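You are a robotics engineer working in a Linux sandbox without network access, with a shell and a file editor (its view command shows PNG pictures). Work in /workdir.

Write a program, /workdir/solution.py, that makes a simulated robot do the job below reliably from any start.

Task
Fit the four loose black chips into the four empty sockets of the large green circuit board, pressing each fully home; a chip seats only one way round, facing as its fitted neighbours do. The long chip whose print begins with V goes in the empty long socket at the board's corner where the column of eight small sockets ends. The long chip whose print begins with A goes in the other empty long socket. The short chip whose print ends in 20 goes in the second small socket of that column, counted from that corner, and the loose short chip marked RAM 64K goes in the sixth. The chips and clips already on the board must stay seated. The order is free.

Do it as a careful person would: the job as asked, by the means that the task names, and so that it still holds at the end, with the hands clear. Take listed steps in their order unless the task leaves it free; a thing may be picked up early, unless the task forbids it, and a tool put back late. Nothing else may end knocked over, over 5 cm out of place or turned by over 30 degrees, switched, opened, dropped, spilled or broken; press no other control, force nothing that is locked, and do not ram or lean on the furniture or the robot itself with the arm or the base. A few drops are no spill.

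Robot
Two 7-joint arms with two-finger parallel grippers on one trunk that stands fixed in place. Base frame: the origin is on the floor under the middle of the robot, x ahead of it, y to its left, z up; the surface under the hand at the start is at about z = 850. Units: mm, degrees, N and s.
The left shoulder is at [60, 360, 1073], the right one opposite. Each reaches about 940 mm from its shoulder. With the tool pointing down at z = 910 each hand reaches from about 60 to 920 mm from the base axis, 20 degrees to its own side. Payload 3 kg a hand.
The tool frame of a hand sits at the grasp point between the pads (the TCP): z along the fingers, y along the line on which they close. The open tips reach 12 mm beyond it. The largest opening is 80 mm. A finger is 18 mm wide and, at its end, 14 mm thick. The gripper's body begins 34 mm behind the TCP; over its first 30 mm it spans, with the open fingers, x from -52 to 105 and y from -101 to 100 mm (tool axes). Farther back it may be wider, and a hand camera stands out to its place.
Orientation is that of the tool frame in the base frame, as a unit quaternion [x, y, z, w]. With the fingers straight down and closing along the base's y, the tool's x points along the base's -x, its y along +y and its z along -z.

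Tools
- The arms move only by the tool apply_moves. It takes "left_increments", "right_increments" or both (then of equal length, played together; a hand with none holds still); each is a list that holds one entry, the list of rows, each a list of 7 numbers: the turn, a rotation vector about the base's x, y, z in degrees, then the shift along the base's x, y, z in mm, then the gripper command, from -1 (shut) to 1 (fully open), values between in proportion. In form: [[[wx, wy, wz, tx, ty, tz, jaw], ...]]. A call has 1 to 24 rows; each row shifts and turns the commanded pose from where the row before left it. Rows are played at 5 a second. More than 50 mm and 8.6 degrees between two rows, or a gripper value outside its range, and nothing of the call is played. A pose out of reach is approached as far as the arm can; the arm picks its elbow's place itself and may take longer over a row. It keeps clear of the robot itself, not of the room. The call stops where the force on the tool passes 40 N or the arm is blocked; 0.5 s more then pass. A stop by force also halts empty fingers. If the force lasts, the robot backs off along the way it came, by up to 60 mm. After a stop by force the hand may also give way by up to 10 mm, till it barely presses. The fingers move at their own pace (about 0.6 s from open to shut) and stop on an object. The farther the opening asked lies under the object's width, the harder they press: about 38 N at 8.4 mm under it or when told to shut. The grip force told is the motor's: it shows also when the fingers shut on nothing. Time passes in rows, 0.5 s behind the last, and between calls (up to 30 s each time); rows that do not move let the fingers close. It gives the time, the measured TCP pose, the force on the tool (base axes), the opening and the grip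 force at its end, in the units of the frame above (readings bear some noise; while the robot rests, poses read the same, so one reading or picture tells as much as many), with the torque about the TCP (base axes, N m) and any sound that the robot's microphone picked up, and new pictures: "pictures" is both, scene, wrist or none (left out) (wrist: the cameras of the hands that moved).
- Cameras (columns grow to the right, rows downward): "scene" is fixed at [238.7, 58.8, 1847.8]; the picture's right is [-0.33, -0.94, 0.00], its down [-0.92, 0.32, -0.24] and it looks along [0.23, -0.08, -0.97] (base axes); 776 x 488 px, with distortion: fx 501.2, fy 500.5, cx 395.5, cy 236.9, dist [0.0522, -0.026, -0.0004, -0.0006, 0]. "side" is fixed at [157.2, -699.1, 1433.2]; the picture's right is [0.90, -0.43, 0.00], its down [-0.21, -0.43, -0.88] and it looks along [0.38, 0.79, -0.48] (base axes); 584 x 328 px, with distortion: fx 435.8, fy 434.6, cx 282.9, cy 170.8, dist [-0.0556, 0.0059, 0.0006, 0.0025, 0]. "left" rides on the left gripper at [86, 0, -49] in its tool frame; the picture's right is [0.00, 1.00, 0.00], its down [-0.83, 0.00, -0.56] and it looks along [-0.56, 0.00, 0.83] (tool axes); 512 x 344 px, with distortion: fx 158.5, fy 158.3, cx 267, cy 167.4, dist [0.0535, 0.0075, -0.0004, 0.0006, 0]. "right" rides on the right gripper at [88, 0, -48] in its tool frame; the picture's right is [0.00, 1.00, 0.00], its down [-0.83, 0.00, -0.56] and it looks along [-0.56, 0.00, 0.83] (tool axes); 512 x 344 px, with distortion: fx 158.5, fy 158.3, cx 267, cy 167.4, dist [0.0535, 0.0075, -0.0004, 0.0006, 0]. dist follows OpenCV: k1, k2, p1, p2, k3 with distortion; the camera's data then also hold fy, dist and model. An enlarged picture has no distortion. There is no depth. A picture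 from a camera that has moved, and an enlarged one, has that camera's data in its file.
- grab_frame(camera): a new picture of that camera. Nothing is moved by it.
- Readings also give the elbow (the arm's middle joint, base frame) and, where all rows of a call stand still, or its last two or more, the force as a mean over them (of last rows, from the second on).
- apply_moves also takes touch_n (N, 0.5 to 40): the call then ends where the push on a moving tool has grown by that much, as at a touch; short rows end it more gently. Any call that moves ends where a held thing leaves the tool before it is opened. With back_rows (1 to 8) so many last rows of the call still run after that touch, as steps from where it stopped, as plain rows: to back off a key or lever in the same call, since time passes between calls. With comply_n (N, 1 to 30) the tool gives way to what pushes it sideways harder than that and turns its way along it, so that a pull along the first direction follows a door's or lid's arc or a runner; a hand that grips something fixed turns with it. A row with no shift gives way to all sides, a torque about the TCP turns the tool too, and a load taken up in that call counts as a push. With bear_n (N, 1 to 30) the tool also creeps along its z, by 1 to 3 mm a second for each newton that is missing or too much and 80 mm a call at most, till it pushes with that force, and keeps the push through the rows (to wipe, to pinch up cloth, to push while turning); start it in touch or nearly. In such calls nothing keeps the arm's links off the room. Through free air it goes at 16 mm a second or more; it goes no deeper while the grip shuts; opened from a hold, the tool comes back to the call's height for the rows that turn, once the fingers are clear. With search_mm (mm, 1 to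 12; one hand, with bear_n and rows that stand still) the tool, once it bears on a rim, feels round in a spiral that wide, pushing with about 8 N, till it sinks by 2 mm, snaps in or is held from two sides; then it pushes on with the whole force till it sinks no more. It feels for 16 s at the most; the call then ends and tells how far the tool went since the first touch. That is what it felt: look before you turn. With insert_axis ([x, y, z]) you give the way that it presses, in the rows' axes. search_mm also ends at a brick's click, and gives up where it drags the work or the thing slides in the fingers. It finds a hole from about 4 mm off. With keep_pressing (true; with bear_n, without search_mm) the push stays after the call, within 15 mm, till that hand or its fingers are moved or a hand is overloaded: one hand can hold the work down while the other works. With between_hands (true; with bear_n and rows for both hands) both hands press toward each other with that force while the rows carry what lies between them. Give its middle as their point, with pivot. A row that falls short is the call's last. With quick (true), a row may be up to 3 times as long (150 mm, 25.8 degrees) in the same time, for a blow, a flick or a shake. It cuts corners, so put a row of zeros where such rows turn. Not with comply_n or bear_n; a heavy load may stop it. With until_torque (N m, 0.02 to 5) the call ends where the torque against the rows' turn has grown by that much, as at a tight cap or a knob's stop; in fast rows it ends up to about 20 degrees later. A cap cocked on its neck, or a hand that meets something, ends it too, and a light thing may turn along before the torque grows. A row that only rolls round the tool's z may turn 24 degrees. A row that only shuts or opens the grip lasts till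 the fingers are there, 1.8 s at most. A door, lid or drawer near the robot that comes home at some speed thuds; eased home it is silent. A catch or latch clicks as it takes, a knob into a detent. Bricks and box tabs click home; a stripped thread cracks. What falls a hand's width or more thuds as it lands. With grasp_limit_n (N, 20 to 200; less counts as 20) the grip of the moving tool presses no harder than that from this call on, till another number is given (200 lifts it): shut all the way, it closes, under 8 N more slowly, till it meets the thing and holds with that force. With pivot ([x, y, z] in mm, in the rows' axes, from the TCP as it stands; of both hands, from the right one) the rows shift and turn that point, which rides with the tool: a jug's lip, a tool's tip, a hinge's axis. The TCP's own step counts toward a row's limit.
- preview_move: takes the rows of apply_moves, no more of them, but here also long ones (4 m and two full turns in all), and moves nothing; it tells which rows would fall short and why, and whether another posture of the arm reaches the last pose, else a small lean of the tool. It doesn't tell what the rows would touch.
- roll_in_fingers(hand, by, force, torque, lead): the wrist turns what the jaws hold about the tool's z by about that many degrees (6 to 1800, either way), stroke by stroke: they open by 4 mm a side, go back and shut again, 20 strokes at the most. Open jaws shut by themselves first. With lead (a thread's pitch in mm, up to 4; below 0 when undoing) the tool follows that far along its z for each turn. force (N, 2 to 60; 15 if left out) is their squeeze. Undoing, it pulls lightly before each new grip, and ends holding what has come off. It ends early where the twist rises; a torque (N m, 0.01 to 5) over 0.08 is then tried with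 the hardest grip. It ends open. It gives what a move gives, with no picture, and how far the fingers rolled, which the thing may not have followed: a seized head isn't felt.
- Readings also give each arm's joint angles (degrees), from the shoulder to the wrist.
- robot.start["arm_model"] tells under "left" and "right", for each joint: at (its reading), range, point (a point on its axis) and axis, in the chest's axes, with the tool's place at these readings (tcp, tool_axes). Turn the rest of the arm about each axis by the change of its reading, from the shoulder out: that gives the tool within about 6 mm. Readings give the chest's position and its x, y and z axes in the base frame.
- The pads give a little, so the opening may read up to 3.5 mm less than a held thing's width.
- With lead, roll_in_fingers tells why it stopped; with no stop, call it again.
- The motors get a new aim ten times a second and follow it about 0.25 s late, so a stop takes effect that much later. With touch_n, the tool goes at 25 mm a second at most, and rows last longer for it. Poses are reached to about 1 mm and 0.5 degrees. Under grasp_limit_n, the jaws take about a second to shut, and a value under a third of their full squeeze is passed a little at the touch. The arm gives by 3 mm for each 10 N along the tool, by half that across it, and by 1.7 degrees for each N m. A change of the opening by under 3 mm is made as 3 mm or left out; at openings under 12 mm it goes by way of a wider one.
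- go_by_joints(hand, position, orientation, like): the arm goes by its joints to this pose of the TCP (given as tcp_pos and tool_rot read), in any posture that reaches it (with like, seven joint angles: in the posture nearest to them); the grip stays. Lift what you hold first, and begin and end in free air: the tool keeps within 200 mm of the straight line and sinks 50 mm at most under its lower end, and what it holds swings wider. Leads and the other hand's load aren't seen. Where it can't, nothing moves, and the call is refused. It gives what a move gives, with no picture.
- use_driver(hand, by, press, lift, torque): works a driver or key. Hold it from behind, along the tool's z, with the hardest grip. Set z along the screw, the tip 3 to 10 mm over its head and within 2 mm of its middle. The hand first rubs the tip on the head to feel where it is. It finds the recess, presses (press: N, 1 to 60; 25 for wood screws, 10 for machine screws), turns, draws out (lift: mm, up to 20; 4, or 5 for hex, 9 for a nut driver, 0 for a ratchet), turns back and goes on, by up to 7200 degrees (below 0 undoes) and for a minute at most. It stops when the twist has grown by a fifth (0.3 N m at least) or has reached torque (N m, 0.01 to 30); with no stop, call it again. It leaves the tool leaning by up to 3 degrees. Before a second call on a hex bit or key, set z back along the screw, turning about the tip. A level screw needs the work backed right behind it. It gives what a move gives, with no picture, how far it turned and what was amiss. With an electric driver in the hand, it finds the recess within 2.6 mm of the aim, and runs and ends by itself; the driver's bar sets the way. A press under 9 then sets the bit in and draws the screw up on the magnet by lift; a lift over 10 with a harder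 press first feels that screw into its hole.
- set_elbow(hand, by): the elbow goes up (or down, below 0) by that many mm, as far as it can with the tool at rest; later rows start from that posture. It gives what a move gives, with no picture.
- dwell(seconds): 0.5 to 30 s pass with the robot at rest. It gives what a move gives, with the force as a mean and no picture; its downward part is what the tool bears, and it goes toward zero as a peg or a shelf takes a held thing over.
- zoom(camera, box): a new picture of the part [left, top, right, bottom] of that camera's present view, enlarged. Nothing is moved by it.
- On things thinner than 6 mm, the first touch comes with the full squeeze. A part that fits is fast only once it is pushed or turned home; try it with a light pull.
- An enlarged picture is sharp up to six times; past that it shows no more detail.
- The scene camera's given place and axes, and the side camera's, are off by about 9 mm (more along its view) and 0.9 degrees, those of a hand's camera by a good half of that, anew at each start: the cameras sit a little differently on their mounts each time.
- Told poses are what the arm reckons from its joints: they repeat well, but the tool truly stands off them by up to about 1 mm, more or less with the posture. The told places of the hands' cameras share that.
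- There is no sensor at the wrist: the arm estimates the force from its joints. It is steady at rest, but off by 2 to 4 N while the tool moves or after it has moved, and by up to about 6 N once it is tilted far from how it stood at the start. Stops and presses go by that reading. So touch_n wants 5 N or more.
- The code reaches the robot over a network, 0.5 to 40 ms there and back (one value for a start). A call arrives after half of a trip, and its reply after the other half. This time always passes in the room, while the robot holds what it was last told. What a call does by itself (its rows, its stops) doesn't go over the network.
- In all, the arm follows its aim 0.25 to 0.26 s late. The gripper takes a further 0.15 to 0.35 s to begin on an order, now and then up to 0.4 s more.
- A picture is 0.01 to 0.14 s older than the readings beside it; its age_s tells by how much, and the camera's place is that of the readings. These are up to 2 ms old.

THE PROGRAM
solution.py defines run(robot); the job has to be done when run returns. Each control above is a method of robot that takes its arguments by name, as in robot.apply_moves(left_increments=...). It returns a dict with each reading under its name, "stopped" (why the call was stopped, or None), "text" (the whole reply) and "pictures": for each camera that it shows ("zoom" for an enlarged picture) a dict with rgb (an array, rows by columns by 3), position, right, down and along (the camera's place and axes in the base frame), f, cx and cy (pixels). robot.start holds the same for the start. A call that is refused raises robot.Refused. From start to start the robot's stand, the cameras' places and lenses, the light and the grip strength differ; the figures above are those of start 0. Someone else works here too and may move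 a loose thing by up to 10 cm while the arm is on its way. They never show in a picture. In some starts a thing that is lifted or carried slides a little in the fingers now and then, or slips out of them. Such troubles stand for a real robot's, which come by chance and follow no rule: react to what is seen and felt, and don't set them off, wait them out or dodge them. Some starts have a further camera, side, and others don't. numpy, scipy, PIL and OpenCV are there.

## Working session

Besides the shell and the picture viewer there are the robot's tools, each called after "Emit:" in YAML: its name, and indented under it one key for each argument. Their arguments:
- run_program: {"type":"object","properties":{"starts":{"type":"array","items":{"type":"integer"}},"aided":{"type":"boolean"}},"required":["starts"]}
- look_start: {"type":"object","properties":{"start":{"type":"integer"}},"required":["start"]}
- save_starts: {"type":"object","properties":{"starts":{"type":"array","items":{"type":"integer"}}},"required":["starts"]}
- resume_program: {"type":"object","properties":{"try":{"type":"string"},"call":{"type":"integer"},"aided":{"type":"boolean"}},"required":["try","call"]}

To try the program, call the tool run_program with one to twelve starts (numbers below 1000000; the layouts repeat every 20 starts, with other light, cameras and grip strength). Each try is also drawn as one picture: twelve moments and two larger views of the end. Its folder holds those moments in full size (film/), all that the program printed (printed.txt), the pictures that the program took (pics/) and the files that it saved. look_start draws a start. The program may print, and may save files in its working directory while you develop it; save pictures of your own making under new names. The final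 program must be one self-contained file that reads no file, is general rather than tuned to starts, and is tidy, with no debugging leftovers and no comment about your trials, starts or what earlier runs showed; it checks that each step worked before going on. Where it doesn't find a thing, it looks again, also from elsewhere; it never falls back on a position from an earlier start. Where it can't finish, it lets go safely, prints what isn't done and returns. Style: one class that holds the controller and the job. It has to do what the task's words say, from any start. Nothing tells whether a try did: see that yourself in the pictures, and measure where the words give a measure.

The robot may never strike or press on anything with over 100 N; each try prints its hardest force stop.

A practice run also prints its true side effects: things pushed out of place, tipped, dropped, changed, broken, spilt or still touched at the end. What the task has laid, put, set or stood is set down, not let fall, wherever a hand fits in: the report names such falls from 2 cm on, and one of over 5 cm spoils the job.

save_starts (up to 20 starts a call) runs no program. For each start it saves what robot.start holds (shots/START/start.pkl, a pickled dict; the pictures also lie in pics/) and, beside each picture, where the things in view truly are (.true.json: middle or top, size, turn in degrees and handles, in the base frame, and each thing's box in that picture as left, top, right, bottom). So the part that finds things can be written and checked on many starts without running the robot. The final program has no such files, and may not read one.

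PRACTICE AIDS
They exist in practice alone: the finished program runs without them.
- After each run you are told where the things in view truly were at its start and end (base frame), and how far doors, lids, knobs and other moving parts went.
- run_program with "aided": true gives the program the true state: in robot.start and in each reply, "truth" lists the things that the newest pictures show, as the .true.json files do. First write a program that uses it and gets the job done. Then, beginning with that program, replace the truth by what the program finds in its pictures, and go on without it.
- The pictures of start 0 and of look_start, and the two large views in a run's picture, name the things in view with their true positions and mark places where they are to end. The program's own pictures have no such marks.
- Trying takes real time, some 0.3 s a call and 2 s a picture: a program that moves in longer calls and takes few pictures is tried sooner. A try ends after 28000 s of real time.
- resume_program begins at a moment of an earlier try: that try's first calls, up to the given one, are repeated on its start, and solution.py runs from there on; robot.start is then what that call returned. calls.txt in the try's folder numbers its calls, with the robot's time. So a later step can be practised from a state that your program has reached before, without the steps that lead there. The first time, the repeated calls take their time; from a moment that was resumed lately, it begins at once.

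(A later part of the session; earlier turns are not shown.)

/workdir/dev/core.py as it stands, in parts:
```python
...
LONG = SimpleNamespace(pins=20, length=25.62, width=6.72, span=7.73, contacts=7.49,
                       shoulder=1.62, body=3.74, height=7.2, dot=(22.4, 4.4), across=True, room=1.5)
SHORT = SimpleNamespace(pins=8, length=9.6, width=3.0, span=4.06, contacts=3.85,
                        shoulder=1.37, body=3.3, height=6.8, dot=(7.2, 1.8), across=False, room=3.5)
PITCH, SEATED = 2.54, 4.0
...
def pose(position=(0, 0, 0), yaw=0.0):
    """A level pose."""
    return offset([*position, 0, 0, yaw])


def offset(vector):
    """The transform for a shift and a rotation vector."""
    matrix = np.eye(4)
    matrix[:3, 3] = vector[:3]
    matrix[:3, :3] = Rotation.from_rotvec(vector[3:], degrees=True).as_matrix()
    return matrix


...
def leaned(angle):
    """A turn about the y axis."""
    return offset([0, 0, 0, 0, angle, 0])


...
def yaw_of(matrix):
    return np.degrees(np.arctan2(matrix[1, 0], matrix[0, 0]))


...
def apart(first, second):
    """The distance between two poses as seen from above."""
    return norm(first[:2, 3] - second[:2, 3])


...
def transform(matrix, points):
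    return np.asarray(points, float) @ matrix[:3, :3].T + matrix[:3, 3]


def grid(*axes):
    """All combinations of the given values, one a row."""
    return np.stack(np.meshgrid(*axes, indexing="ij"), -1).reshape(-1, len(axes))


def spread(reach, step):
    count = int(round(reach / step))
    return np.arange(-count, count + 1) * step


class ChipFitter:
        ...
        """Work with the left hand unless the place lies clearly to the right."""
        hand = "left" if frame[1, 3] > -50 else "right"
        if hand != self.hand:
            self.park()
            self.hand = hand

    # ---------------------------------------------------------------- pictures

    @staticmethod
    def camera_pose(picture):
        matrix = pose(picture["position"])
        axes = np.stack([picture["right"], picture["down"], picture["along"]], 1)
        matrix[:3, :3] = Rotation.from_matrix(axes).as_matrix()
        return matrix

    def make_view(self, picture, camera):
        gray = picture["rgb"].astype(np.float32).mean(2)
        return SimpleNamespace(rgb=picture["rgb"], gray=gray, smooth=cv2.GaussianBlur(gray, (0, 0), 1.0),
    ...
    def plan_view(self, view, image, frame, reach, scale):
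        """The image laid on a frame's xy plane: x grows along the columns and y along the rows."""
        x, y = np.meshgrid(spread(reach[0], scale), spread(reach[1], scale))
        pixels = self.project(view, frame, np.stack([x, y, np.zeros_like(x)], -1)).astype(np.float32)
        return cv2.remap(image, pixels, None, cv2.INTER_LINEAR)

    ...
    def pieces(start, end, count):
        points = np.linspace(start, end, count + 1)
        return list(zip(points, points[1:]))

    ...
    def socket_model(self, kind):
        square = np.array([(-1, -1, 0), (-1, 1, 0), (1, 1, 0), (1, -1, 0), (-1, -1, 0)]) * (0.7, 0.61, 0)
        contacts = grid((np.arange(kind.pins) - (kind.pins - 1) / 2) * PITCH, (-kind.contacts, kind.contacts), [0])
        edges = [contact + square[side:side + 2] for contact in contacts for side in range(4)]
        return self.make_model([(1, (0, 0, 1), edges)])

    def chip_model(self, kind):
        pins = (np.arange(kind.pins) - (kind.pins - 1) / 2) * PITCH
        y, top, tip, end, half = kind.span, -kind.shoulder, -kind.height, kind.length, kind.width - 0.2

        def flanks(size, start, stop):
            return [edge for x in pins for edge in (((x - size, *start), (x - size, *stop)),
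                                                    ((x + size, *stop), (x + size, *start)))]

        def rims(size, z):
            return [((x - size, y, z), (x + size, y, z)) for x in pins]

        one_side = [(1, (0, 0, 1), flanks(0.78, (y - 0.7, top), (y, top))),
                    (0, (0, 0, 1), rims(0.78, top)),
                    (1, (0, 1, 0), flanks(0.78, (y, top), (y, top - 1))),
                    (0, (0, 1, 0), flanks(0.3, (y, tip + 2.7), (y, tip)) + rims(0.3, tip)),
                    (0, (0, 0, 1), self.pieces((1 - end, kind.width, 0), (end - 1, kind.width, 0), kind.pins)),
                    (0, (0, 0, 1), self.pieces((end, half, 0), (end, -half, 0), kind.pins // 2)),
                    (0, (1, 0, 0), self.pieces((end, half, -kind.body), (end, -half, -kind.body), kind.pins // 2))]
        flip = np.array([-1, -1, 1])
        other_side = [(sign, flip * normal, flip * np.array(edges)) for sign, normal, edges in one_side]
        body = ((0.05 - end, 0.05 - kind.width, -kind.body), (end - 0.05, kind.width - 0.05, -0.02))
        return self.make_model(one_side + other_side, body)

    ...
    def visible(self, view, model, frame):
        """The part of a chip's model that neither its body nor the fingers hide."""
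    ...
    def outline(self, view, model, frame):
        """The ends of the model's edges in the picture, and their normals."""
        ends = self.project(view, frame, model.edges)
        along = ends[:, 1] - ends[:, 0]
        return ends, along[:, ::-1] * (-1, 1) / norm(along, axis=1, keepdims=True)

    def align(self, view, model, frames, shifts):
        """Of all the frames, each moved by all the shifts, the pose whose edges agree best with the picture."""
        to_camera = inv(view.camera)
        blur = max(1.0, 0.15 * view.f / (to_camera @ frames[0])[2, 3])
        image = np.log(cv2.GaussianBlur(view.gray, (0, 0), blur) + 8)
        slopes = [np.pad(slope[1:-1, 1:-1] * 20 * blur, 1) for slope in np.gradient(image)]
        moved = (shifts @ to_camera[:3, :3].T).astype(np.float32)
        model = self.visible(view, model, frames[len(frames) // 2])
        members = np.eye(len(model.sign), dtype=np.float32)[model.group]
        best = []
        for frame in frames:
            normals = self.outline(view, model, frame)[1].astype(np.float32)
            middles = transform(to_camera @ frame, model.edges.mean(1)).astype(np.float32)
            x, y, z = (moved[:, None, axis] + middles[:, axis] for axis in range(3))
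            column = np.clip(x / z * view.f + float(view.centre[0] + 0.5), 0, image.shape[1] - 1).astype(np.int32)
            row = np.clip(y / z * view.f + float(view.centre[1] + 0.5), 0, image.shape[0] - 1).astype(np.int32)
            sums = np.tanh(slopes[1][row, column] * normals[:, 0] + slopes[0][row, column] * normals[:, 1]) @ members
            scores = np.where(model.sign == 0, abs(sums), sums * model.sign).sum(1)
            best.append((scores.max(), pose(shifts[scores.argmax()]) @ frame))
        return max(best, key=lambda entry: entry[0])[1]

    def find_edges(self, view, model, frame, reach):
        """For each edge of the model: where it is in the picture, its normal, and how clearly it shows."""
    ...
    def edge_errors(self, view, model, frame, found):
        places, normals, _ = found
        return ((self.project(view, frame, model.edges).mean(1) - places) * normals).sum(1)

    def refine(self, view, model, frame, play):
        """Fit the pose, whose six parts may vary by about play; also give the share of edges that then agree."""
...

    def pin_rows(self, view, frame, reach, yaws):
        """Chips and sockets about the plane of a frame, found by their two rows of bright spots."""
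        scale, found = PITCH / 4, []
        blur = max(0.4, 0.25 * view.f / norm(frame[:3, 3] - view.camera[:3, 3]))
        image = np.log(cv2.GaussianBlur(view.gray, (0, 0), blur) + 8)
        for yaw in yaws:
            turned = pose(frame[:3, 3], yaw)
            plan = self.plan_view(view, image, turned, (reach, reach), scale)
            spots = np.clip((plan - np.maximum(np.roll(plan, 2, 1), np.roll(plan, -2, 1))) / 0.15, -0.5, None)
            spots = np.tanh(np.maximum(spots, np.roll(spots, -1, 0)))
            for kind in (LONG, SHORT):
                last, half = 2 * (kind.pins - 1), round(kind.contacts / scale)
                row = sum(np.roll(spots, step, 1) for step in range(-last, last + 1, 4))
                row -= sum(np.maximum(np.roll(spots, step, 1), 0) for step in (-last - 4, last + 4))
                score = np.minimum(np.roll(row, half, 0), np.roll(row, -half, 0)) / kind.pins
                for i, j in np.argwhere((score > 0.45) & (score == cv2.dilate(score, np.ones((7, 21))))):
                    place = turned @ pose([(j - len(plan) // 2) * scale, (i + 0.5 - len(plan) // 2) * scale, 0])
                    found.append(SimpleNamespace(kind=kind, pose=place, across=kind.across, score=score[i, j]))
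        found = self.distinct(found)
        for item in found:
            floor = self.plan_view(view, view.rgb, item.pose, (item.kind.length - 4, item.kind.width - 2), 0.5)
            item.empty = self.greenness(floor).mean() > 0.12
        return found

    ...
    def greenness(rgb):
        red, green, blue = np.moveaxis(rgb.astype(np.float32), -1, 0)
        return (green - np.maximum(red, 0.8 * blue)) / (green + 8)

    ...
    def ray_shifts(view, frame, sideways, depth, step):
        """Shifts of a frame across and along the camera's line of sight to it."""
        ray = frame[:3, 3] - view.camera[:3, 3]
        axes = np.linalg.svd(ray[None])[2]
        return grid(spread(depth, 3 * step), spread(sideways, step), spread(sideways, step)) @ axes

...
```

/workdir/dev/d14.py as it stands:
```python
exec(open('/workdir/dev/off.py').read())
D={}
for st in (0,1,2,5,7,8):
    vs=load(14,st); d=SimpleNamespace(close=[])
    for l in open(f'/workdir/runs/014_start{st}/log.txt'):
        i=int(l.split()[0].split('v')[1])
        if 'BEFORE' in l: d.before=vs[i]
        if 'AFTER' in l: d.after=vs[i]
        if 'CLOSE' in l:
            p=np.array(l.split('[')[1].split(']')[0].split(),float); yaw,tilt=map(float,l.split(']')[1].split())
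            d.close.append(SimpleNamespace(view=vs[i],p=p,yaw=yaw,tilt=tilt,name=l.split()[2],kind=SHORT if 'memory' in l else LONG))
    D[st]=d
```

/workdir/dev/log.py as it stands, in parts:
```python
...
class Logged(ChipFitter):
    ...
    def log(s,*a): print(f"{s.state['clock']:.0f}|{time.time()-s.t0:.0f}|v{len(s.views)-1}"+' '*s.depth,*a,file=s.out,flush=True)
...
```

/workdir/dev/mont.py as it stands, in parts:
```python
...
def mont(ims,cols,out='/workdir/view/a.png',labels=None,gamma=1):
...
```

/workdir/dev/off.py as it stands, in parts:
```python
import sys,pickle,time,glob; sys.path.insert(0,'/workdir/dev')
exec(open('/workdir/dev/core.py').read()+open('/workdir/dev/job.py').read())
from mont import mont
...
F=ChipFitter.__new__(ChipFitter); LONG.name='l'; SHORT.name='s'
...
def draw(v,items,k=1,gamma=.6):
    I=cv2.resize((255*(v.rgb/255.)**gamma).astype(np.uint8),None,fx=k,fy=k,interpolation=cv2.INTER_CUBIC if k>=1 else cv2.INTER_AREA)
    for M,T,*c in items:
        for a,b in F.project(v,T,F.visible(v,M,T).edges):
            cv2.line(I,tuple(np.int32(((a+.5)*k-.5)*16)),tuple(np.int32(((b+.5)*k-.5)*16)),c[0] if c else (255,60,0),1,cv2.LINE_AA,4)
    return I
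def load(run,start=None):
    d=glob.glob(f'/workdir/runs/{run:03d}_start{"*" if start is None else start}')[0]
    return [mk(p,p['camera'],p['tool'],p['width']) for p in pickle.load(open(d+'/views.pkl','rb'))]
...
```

View /workdir/view/a.png

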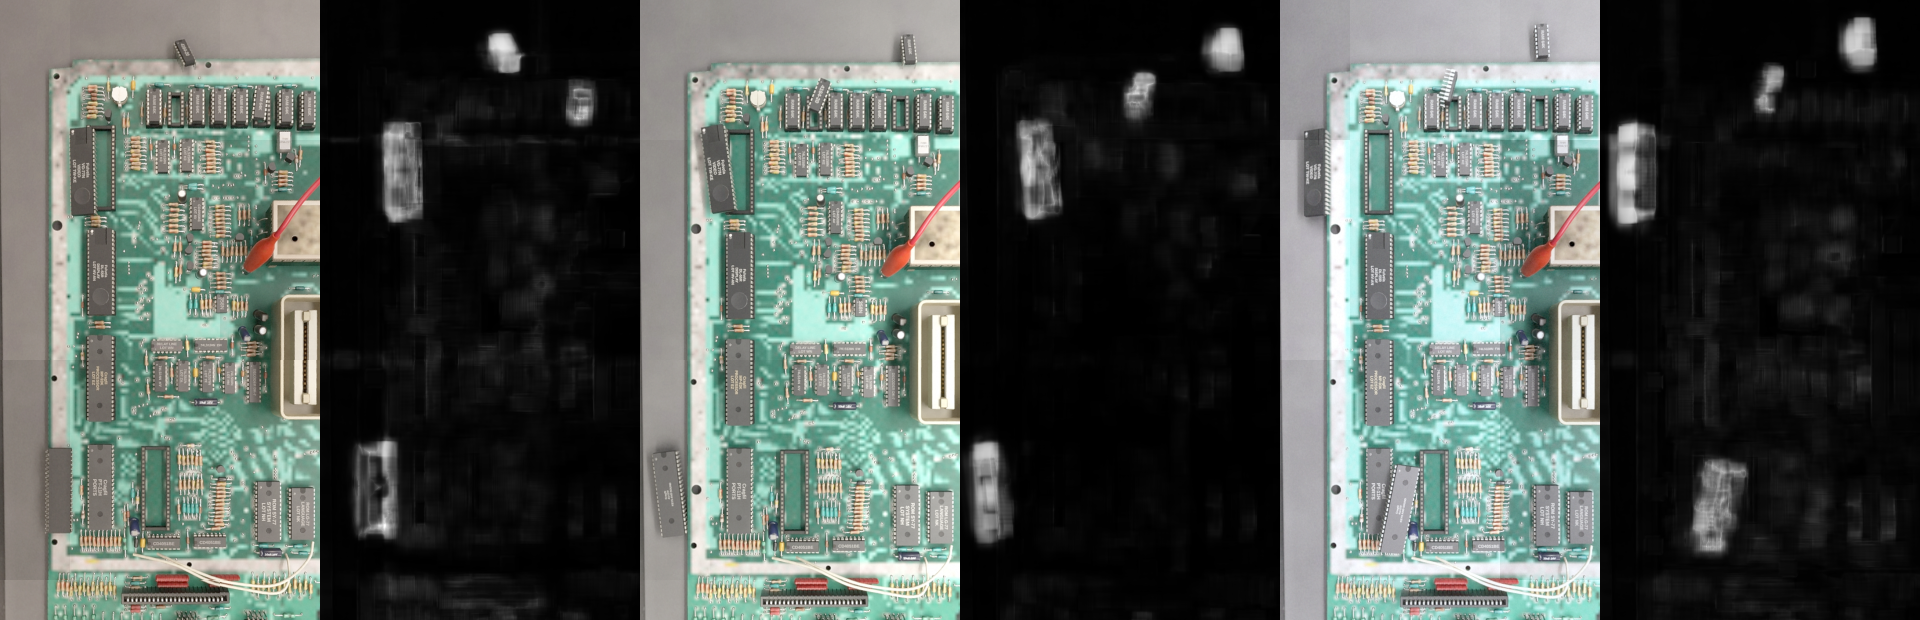

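```bash
cd /workdir
python - <<'E'
s=open('/workdir/dev/core.py').read()
def rep(a,b):
    global s
    assert s.count(a)==1,a
    s=s.replace(a,b)
rep('''        one_side = [(1, (0, 0, 1), flanks(0.78, (y - 0.7, top), (y, top))),
                    (0, (0, 0, 1), rims(0.78, top)),
                    (1, (0, 1, 0), flanks(0.78, (y, top), (y, top - 1))),
                    (0, (0, 1, 0), flanks(0.3, (y, tip + 2.7), (y, tip)) + rims(0.3, tip)),
                    (0, (0, 0, 1), self.pieces((1 - end, kind.width, 0), (end - 1, kind.width, 0), kind.pins)),
                    (0, (0, 0, 1), self.pieces((end, half, 0), (end, -half, 0), kind.pins // 2)),
                    (0, (1, 0, 0), self.pieces((end, half, -kind.body), (end, -half, -kind.body), kind.pins // 2))]
''','''        def side_edge(z):
            return self.pieces((1 - end, kind.width, z), (end - 1, kind.width, z), kind.pins)

        def end_edge(z):
            return self.pieces((end, half, z), (end, -half, z), kind.pins // 2)

        shoulders, legs = flanks(0.78, (y - 0.7, top), (y, top)), flanks(0.3, (y, tip + 2.7), (y, tip)) + rims(0.3, tip)
        ahead, out, up = np.eye(3)
        one_side = [(1, up, shoulders), (0, up, rims(0.78, top)), (0, up, side_edge(0)), (0, up, end_edge(0)),
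                    (1, out, flanks(0.78, (y, top), (y, top - 1))), (0, out, legs), (0, ahead, end_edge(-kind.body)),
                    (0, -out, legs), (0, -up, side_edge(-kind.body)), (0, -up, end_edge(-kind.body))]
''')
rep("body = ((0.05 - end, 0.05 - kind.width, -kind.body), ","body = ((0.05 - end, 0.05 - kind.width, 0.02 - kind.body), ")
rep('''        model = self.visible(view, model, frames[len(frames) // 2])
        members = np.eye(len(model.sign), dtype=np.float32)[model.group]
        best = []
        for frame in frames:
            normals = self.outline(view, model, frame)[1].astype(np.float32)
            middles = transform(to_camera @ frame, model.edges.mean(1)).astype(np.float32)
''','''        best = []
        for frame in frames:
            shown = self.visible(view, model, frame)
            members = np.eye(len(model.sign), dtype=np.float32)[shown.group]
            normals = self.outline(view, shown, frame)[1].astype(np.float32)
            middles = transform(to_camera @ frame, shown.edges.mean(1)).astype(np.float32)
''')
a=s.index('    def pin_rows('); b=s.index('    @staticmethod\n    def greenness')
s=s[:a]+'''    def pin_rows(self, view, planes, reach, kinds=(LONG, SHORT), paired=True):
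        """Chips and sockets, or else single rows of pins, as rows of bright spots along the x axis of some plane."""
        scale, found = PITCH / 4, []
        blur = max(0.4, 0.25 * view.f / norm(planes[0][:3, 3] - view.camera[:3, 3]))
        image = np.log(cv2.GaussianBlur(view.gray, (0, 0), blur) + 8)
        for plane in planes:
            plan = self.plan_view(view, image, plane, (reach, reach), scale)
            spots = np.clip((plan - np.maximum(np.roll(plan, 2, 1), np.roll(plan, -2, 1))) / 0.15, -0.5, None)
            spots = np.tanh(np.maximum(spots, np.roll(spots, -1, 0)))
            for kind in kinds:
                last, half = 2 * (kind.pins - 1), round(kind.contacts / scale) if paired else 0
                row = sum(np.roll(spots, step, 1) for step in range(-last, last + 1, 4))
                row -= sum(np.maximum(np.roll(spots, step, 1), 0) for step in (-last - 4, last + 4))
                score = np.minimum(np.roll(row, half, 0), np.roll(row, -half, 0)) / kind.pins
                for i, j in np.argwhere((score > 0.45) & (score == cv2.dilate(score, np.ones((7, 21))))):
                    place = plane @ pose([(j - len(plan) // 2) * scale, (i + 0.5 - len(plan) // 2) * scale, 0])
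                    found.append(SimpleNamespace(kind=kind, pose=place, score=score[i, j]))
        found = self.distinct(found)
        for item in found:
            floor = self.plan_view(view, view.rgb, item.pose, (item.kind.length - 4, item.kind.width - 2), 0.5)
            item.empty = paired and self.greenness(floor).mean() > 0.12
        return found

    @staticmethod
    def distinct(found):
        """The finds, best first, without those that lie on a better one."""
        kept, places = [], np.array([item.pose[:3, 3] for item in found])
        scores = np.array([item.score for item in found])
        while scores.any():
            kept.append(found[scores.argmax()])
            near = abs(transform(inv(kept[-1].pose), places)[:, :2]) < (kept[-1].kind.length, kept[-1].kind.width)
            scores[near.all(1)] = 0
        return kept

'''+s[b:]
open('/workdir/dev/core.py','w').write(s)
E
cat > /tmp/a.py <<'E'
exec(open('/workdir/dev/d14.py').read())
def rolled(a): return offset([0,0,0,a,0,0])
def fit2(view,thing,guess):
    kind=thing.kind; model=F.socket_model(kind) if thing.empty else F.chip_model(kind)
    frames=[guess@pose(yaw=yaw) for yaw in spread(72,12)/kind.length]
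    frame=F.align(view,model,frames,F.ray_shifts(view,guess,1.25,2.25,0.25))
    play=(2,2,2,.3,.3,2) if thing.empty else (2,2,2,2,2,2)
    frame=F.refine(view,model,frame,play)[0]
    frame=F.align(view,model,[frame],np.outer(spread(PITCH,PITCH),frame[:3,0]))
    return F.refine(view,model,frame,play)
def tumbled(view,kind,patch):
    st=25/kind.length; model=F.chip_model(kind)
    planes=[patch@pose((0,0,z),yaw)@leaned(p) for z,yaw,p in grid(spread(10,2*st),spread(10*st,st),spread(24,6*st))]
    t=time.time()
    rows=[r for r in F.pin_rows(view,planes,kind.length+12,[kind],False) if apart(r.pose,patch)<kind.span+8][:5]
    t1=time.time(); out=[]
    for r in rows:
        frames=[r.pose@pose(yaw=y)@leaned(p)@rolled(a)@pose((0,-kind.span,kind.shoulder+.5)) for y,p,a in grid((0,180),spread(4*st,4*st),range(-30,211,12))]
        g=F.align(view,model,frames,F.ray_shifts(view,r.pose,2.1,1.8,.3))
        T,q=fit2(view,r,g); out.append((T,q,len(F.visible(view,model,T).edges),r.score))
    print('t %.1f %.1f'%(t1-t,time.time()-t1))
    return out
if __name__=='__main__':
    cs=[c for d in D.values() for c in d.close]
    s3=pickle.load(open('/tmp/s3.pkl','rb'))
    cs+=[SimpleNamespace(view=SimpleNamespace(**s3[i]),p=np.array([637,-144,865.]),yaw=-97,tilt=35,kind=LONG) for i in (1,2,9,10)]
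    ims=[]
    for c in cs:
        print(c.p,c.yaw,c.tilt,end=' ')
        out=tumbled(c.view,c.kind,pose((*c.p[:2]+1.5,862),c.yaw+4))
        for T,q,n,sc in out: print('   ',transform(T,(0,0,-3.5)).round(0),'yaw %.0f tilt %.0f q %.2f n %d row %.2f'%(yaw_of(T),np.degrees(np.arccos(T[2,2])),q,n,sc))
        T=min(out,key=lambda o:norm(transform(o[0],(0,0,-3.5))-c.p))[0]
        ims.append(draw(c.view,[(F.chip_model(c.kind),T)])[20:324,70:440])
    mont(ims,4)
E
cp /tmp/a.py /tmp/tumb.py; python /tmp/a.py
```

```text
[ 597. -145.  860.] -90.0 180.0 t 2.0 1.0
    [ 597. -144.  857.] yaw 90 tilt 1 q 0.76 n 180 row 0.99
    [ 598. -143.  861.] yaw -91 tilt 24 q 0.40 n 220 row 0.99
[611.  47. 861.] -89.0 8.0 t 1.8 1.1
    [611.  51. 853.] yaw -90 tilt 23 q 0.50 n 240 row 0.99
    [611.  49. 860.] yaw 91 tilt 10 q 0.78 n 180 row 0.78
[717.  88. 861.] -97.0 0.0 t 0.3 1.3
    [730.  84. 865.] yaw 89 tilt 3 q 0.79 n 82 row 1.00
    [714.  85. 867.] yaw 82 tilt 4 q 0.72 n 76 row 1.00
    [714.  85. 867.] yaw -98 tilt 4 q 0.72 n 76 row 1.00
    [705.  87. 861.] yaw -90 tilt 0 q 1.00 n 76 row 1.00
    [729.  83. 867.] yaw 89 tilt 3 q 0.66 n 119 row 0.99
[ 600. -192.  861.] -67.0 0.0 t 1.8 1.0
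    [ 601. -193.  862.] yaw 113 tilt 3 q 0.96 n 180 row 1.00
    [ 601. -193.  862.] yaw -67 tilt 2 q 0.96 n 180 row 1.00
[667.  38. 861.] -90.0 0.0 t 0.2 1.2
    [682.  35. 861.] yaw 90 tilt 0 q 1.00 n 76 row 1.00
    [667.  35. 863.] yaw 89 tilt 16 q 0.36 n 104 row 1.00
    [674.  36. 861.] yaw 90 tilt 15 q 0.59 n 104 row 1.00
    [655.  35. 862.] yaw -90 tilt 1 q 1.00 n 76 row 1.00
    [672.  41. 852.] yaw -71 tilt 62 q 0.31 n 99 row 0.99
[ 638. -191.  865.] -91.0 13.0 t 1.9 1.1
    [ 638. -191.  866.] yaw -91 tilt 15 q 0.84 n 180 row 1.00
    [ 622. -191.  859.] yaw -90 tilt 3 q 0.86 n 180 row 0.98
[ 584. -201.  863.] -101.0 18.0 t 1.9 1.6
    [ 604. -194.  858.] yaw 90 tilt 7 q 0.64 n 180 row 1.00
    [ 584. -202.  862.] yaw 79 tilt 19 q 0.96 n 180 row 0.99
    [ 583. -205.  863.] yaw -101 tilt 19 q 0.84 n 180 row 0.82
[ 603. -189.  860.] -89.0 0.0 t 1.8 1.2
    [ 623. -191.  858.] yaw 90 tilt 2 q 0.97 n 180 row 1.00
    [ 604. -188.  860.] yaw 91 tilt 3 q 0.73 n 180 row 0.87
[ 637. -144.  865.] -97 35 t 2.0 1.1
    [ 640. -143.  866.] yaw -102 tilt 36 q 0.87 n 220 row 1.00
    [ 641. -152.  877.] yaw 91 tilt 31 q 0.29 n 220 row 0.67
[ 637. -144.  865.] -97 35 t 2.0 1.1
    [ 640. -143.  866.] yaw -102 tilt 36 q 0.89 n 220 row 1.00
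    [ 640. -158.  881.] yaw 86 tilt 33 q 0.25 n 230 row 0.57
[ 637. -144.  865.] -97 35 t 2.1 1.2
    [ 640. -143.  866.] yaw -102 tilt 36 q 0.87 n 221 row 0.99
    [ 621. -142.  855.] yaw -91 tilt 16 q 0.56 n 180 row 0.64
[ 637. -144.  865.] -97 35 t 2.2 1.1
    [ 640. -143.  867.] yaw -102 tilt 36 q 0.82 n 240 row 0.99
    [ 622. -144.  869.] yaw -91 tilt 23 q 0.51 n 140 row 0.79
```

View /workdir/view/a.png

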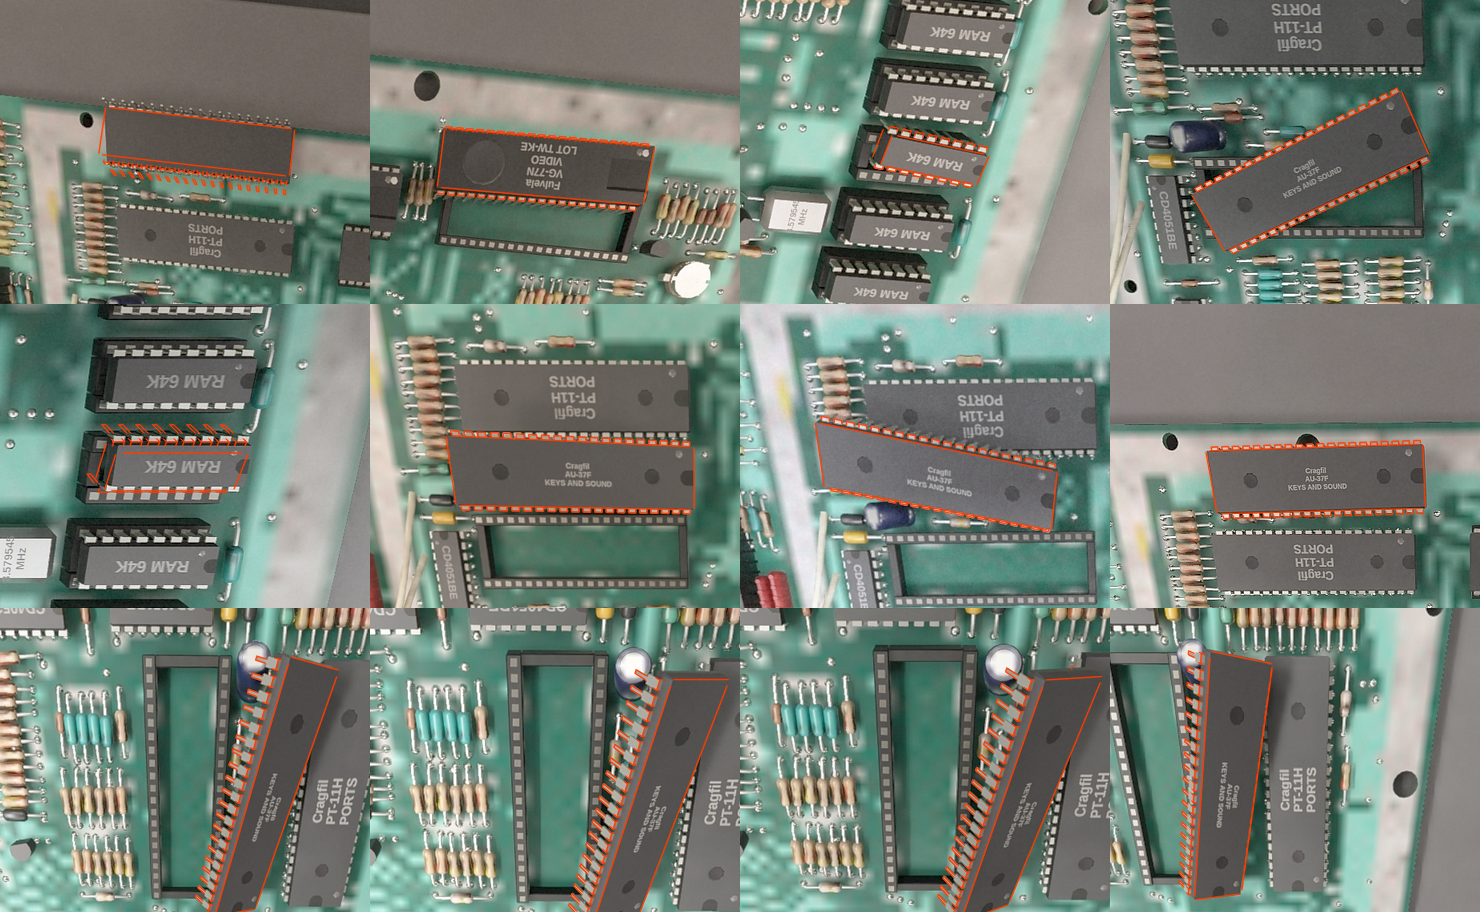

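```bash
cd /workdir && cat > /tmp/b.py <<'E'
__name__='x'; exec(open('/tmp/tumb.py').read())
c=D[0].close[0]; m=F.chip_model(LONG); th=SimpleNamespace(kind=LONG,empty=False)
g=pose((597,-145,856.6),-90)@rolled(180)
g=F.align(c.view,m,[g@pose(yaw=y) for y in spread(2,.5)],F.ray_shifts(c.view,g,3,3,.25))
T,q=fit2(c.view,th,g); print(vec(T),q,len(F.visible(c.view,m,T).edges))
v=F.visible(c.view,m,T); f=F.find_edges(c.view,v,T,2.5); ok=(f[2]>.2)&(abs(F.edge_errors(c.view,v,T,f))<.9)
print({int(g):(int((v.group==g).sum()),round(ok[v.group==g].mean(),2)) for g in set(v.group)})
mont([draw(c.view,[],3)[320:680,480:1150],draw(c.view,[(m,T)],3)[320:680,480:1150]],2)
E
python /tmp/b.py
```

```text
[ 597.03 -143.39  857.4  -125.97  126.93   -1.71] 0.9666666666666667 60
{8: (20, np.float64(1.0)), 9: (10, np.float64(0.9)), 18: (20, np.float64(1.0)), 19: (10, np.float64(0.9))}
```

View /workdir/view/a.png

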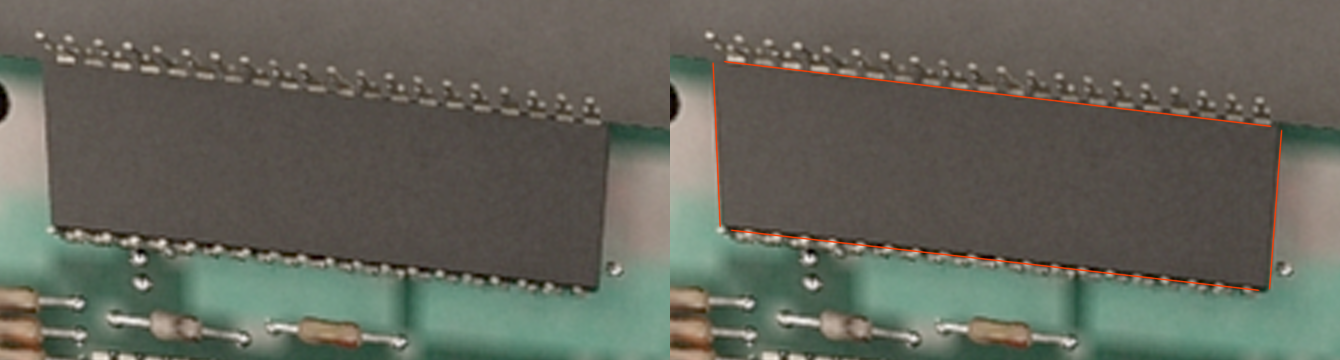

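```bash
cd /workdir && grep -h " calibrate" runs/01[014]*/log.txt | awk '{print $NF}' | sort | uniq -c; echo entry-check q; grep -h -A1 " hold True" runs/01[01]*/log.txt | grep " fit " | awk -F, '{print $NF}' | sort | head -8 | tr '\n' ' '; echo; cut -c1-150 runs/008_start0/printed.txt | grep -n -iE "F ?\[|force" | awk 'NR>8 && NR<40' | cut -c1-140
```

```text
     36 True
entry-check q
0.90 0.91 0.91 0.92 0.93 0.93 0.93 0.93 
```

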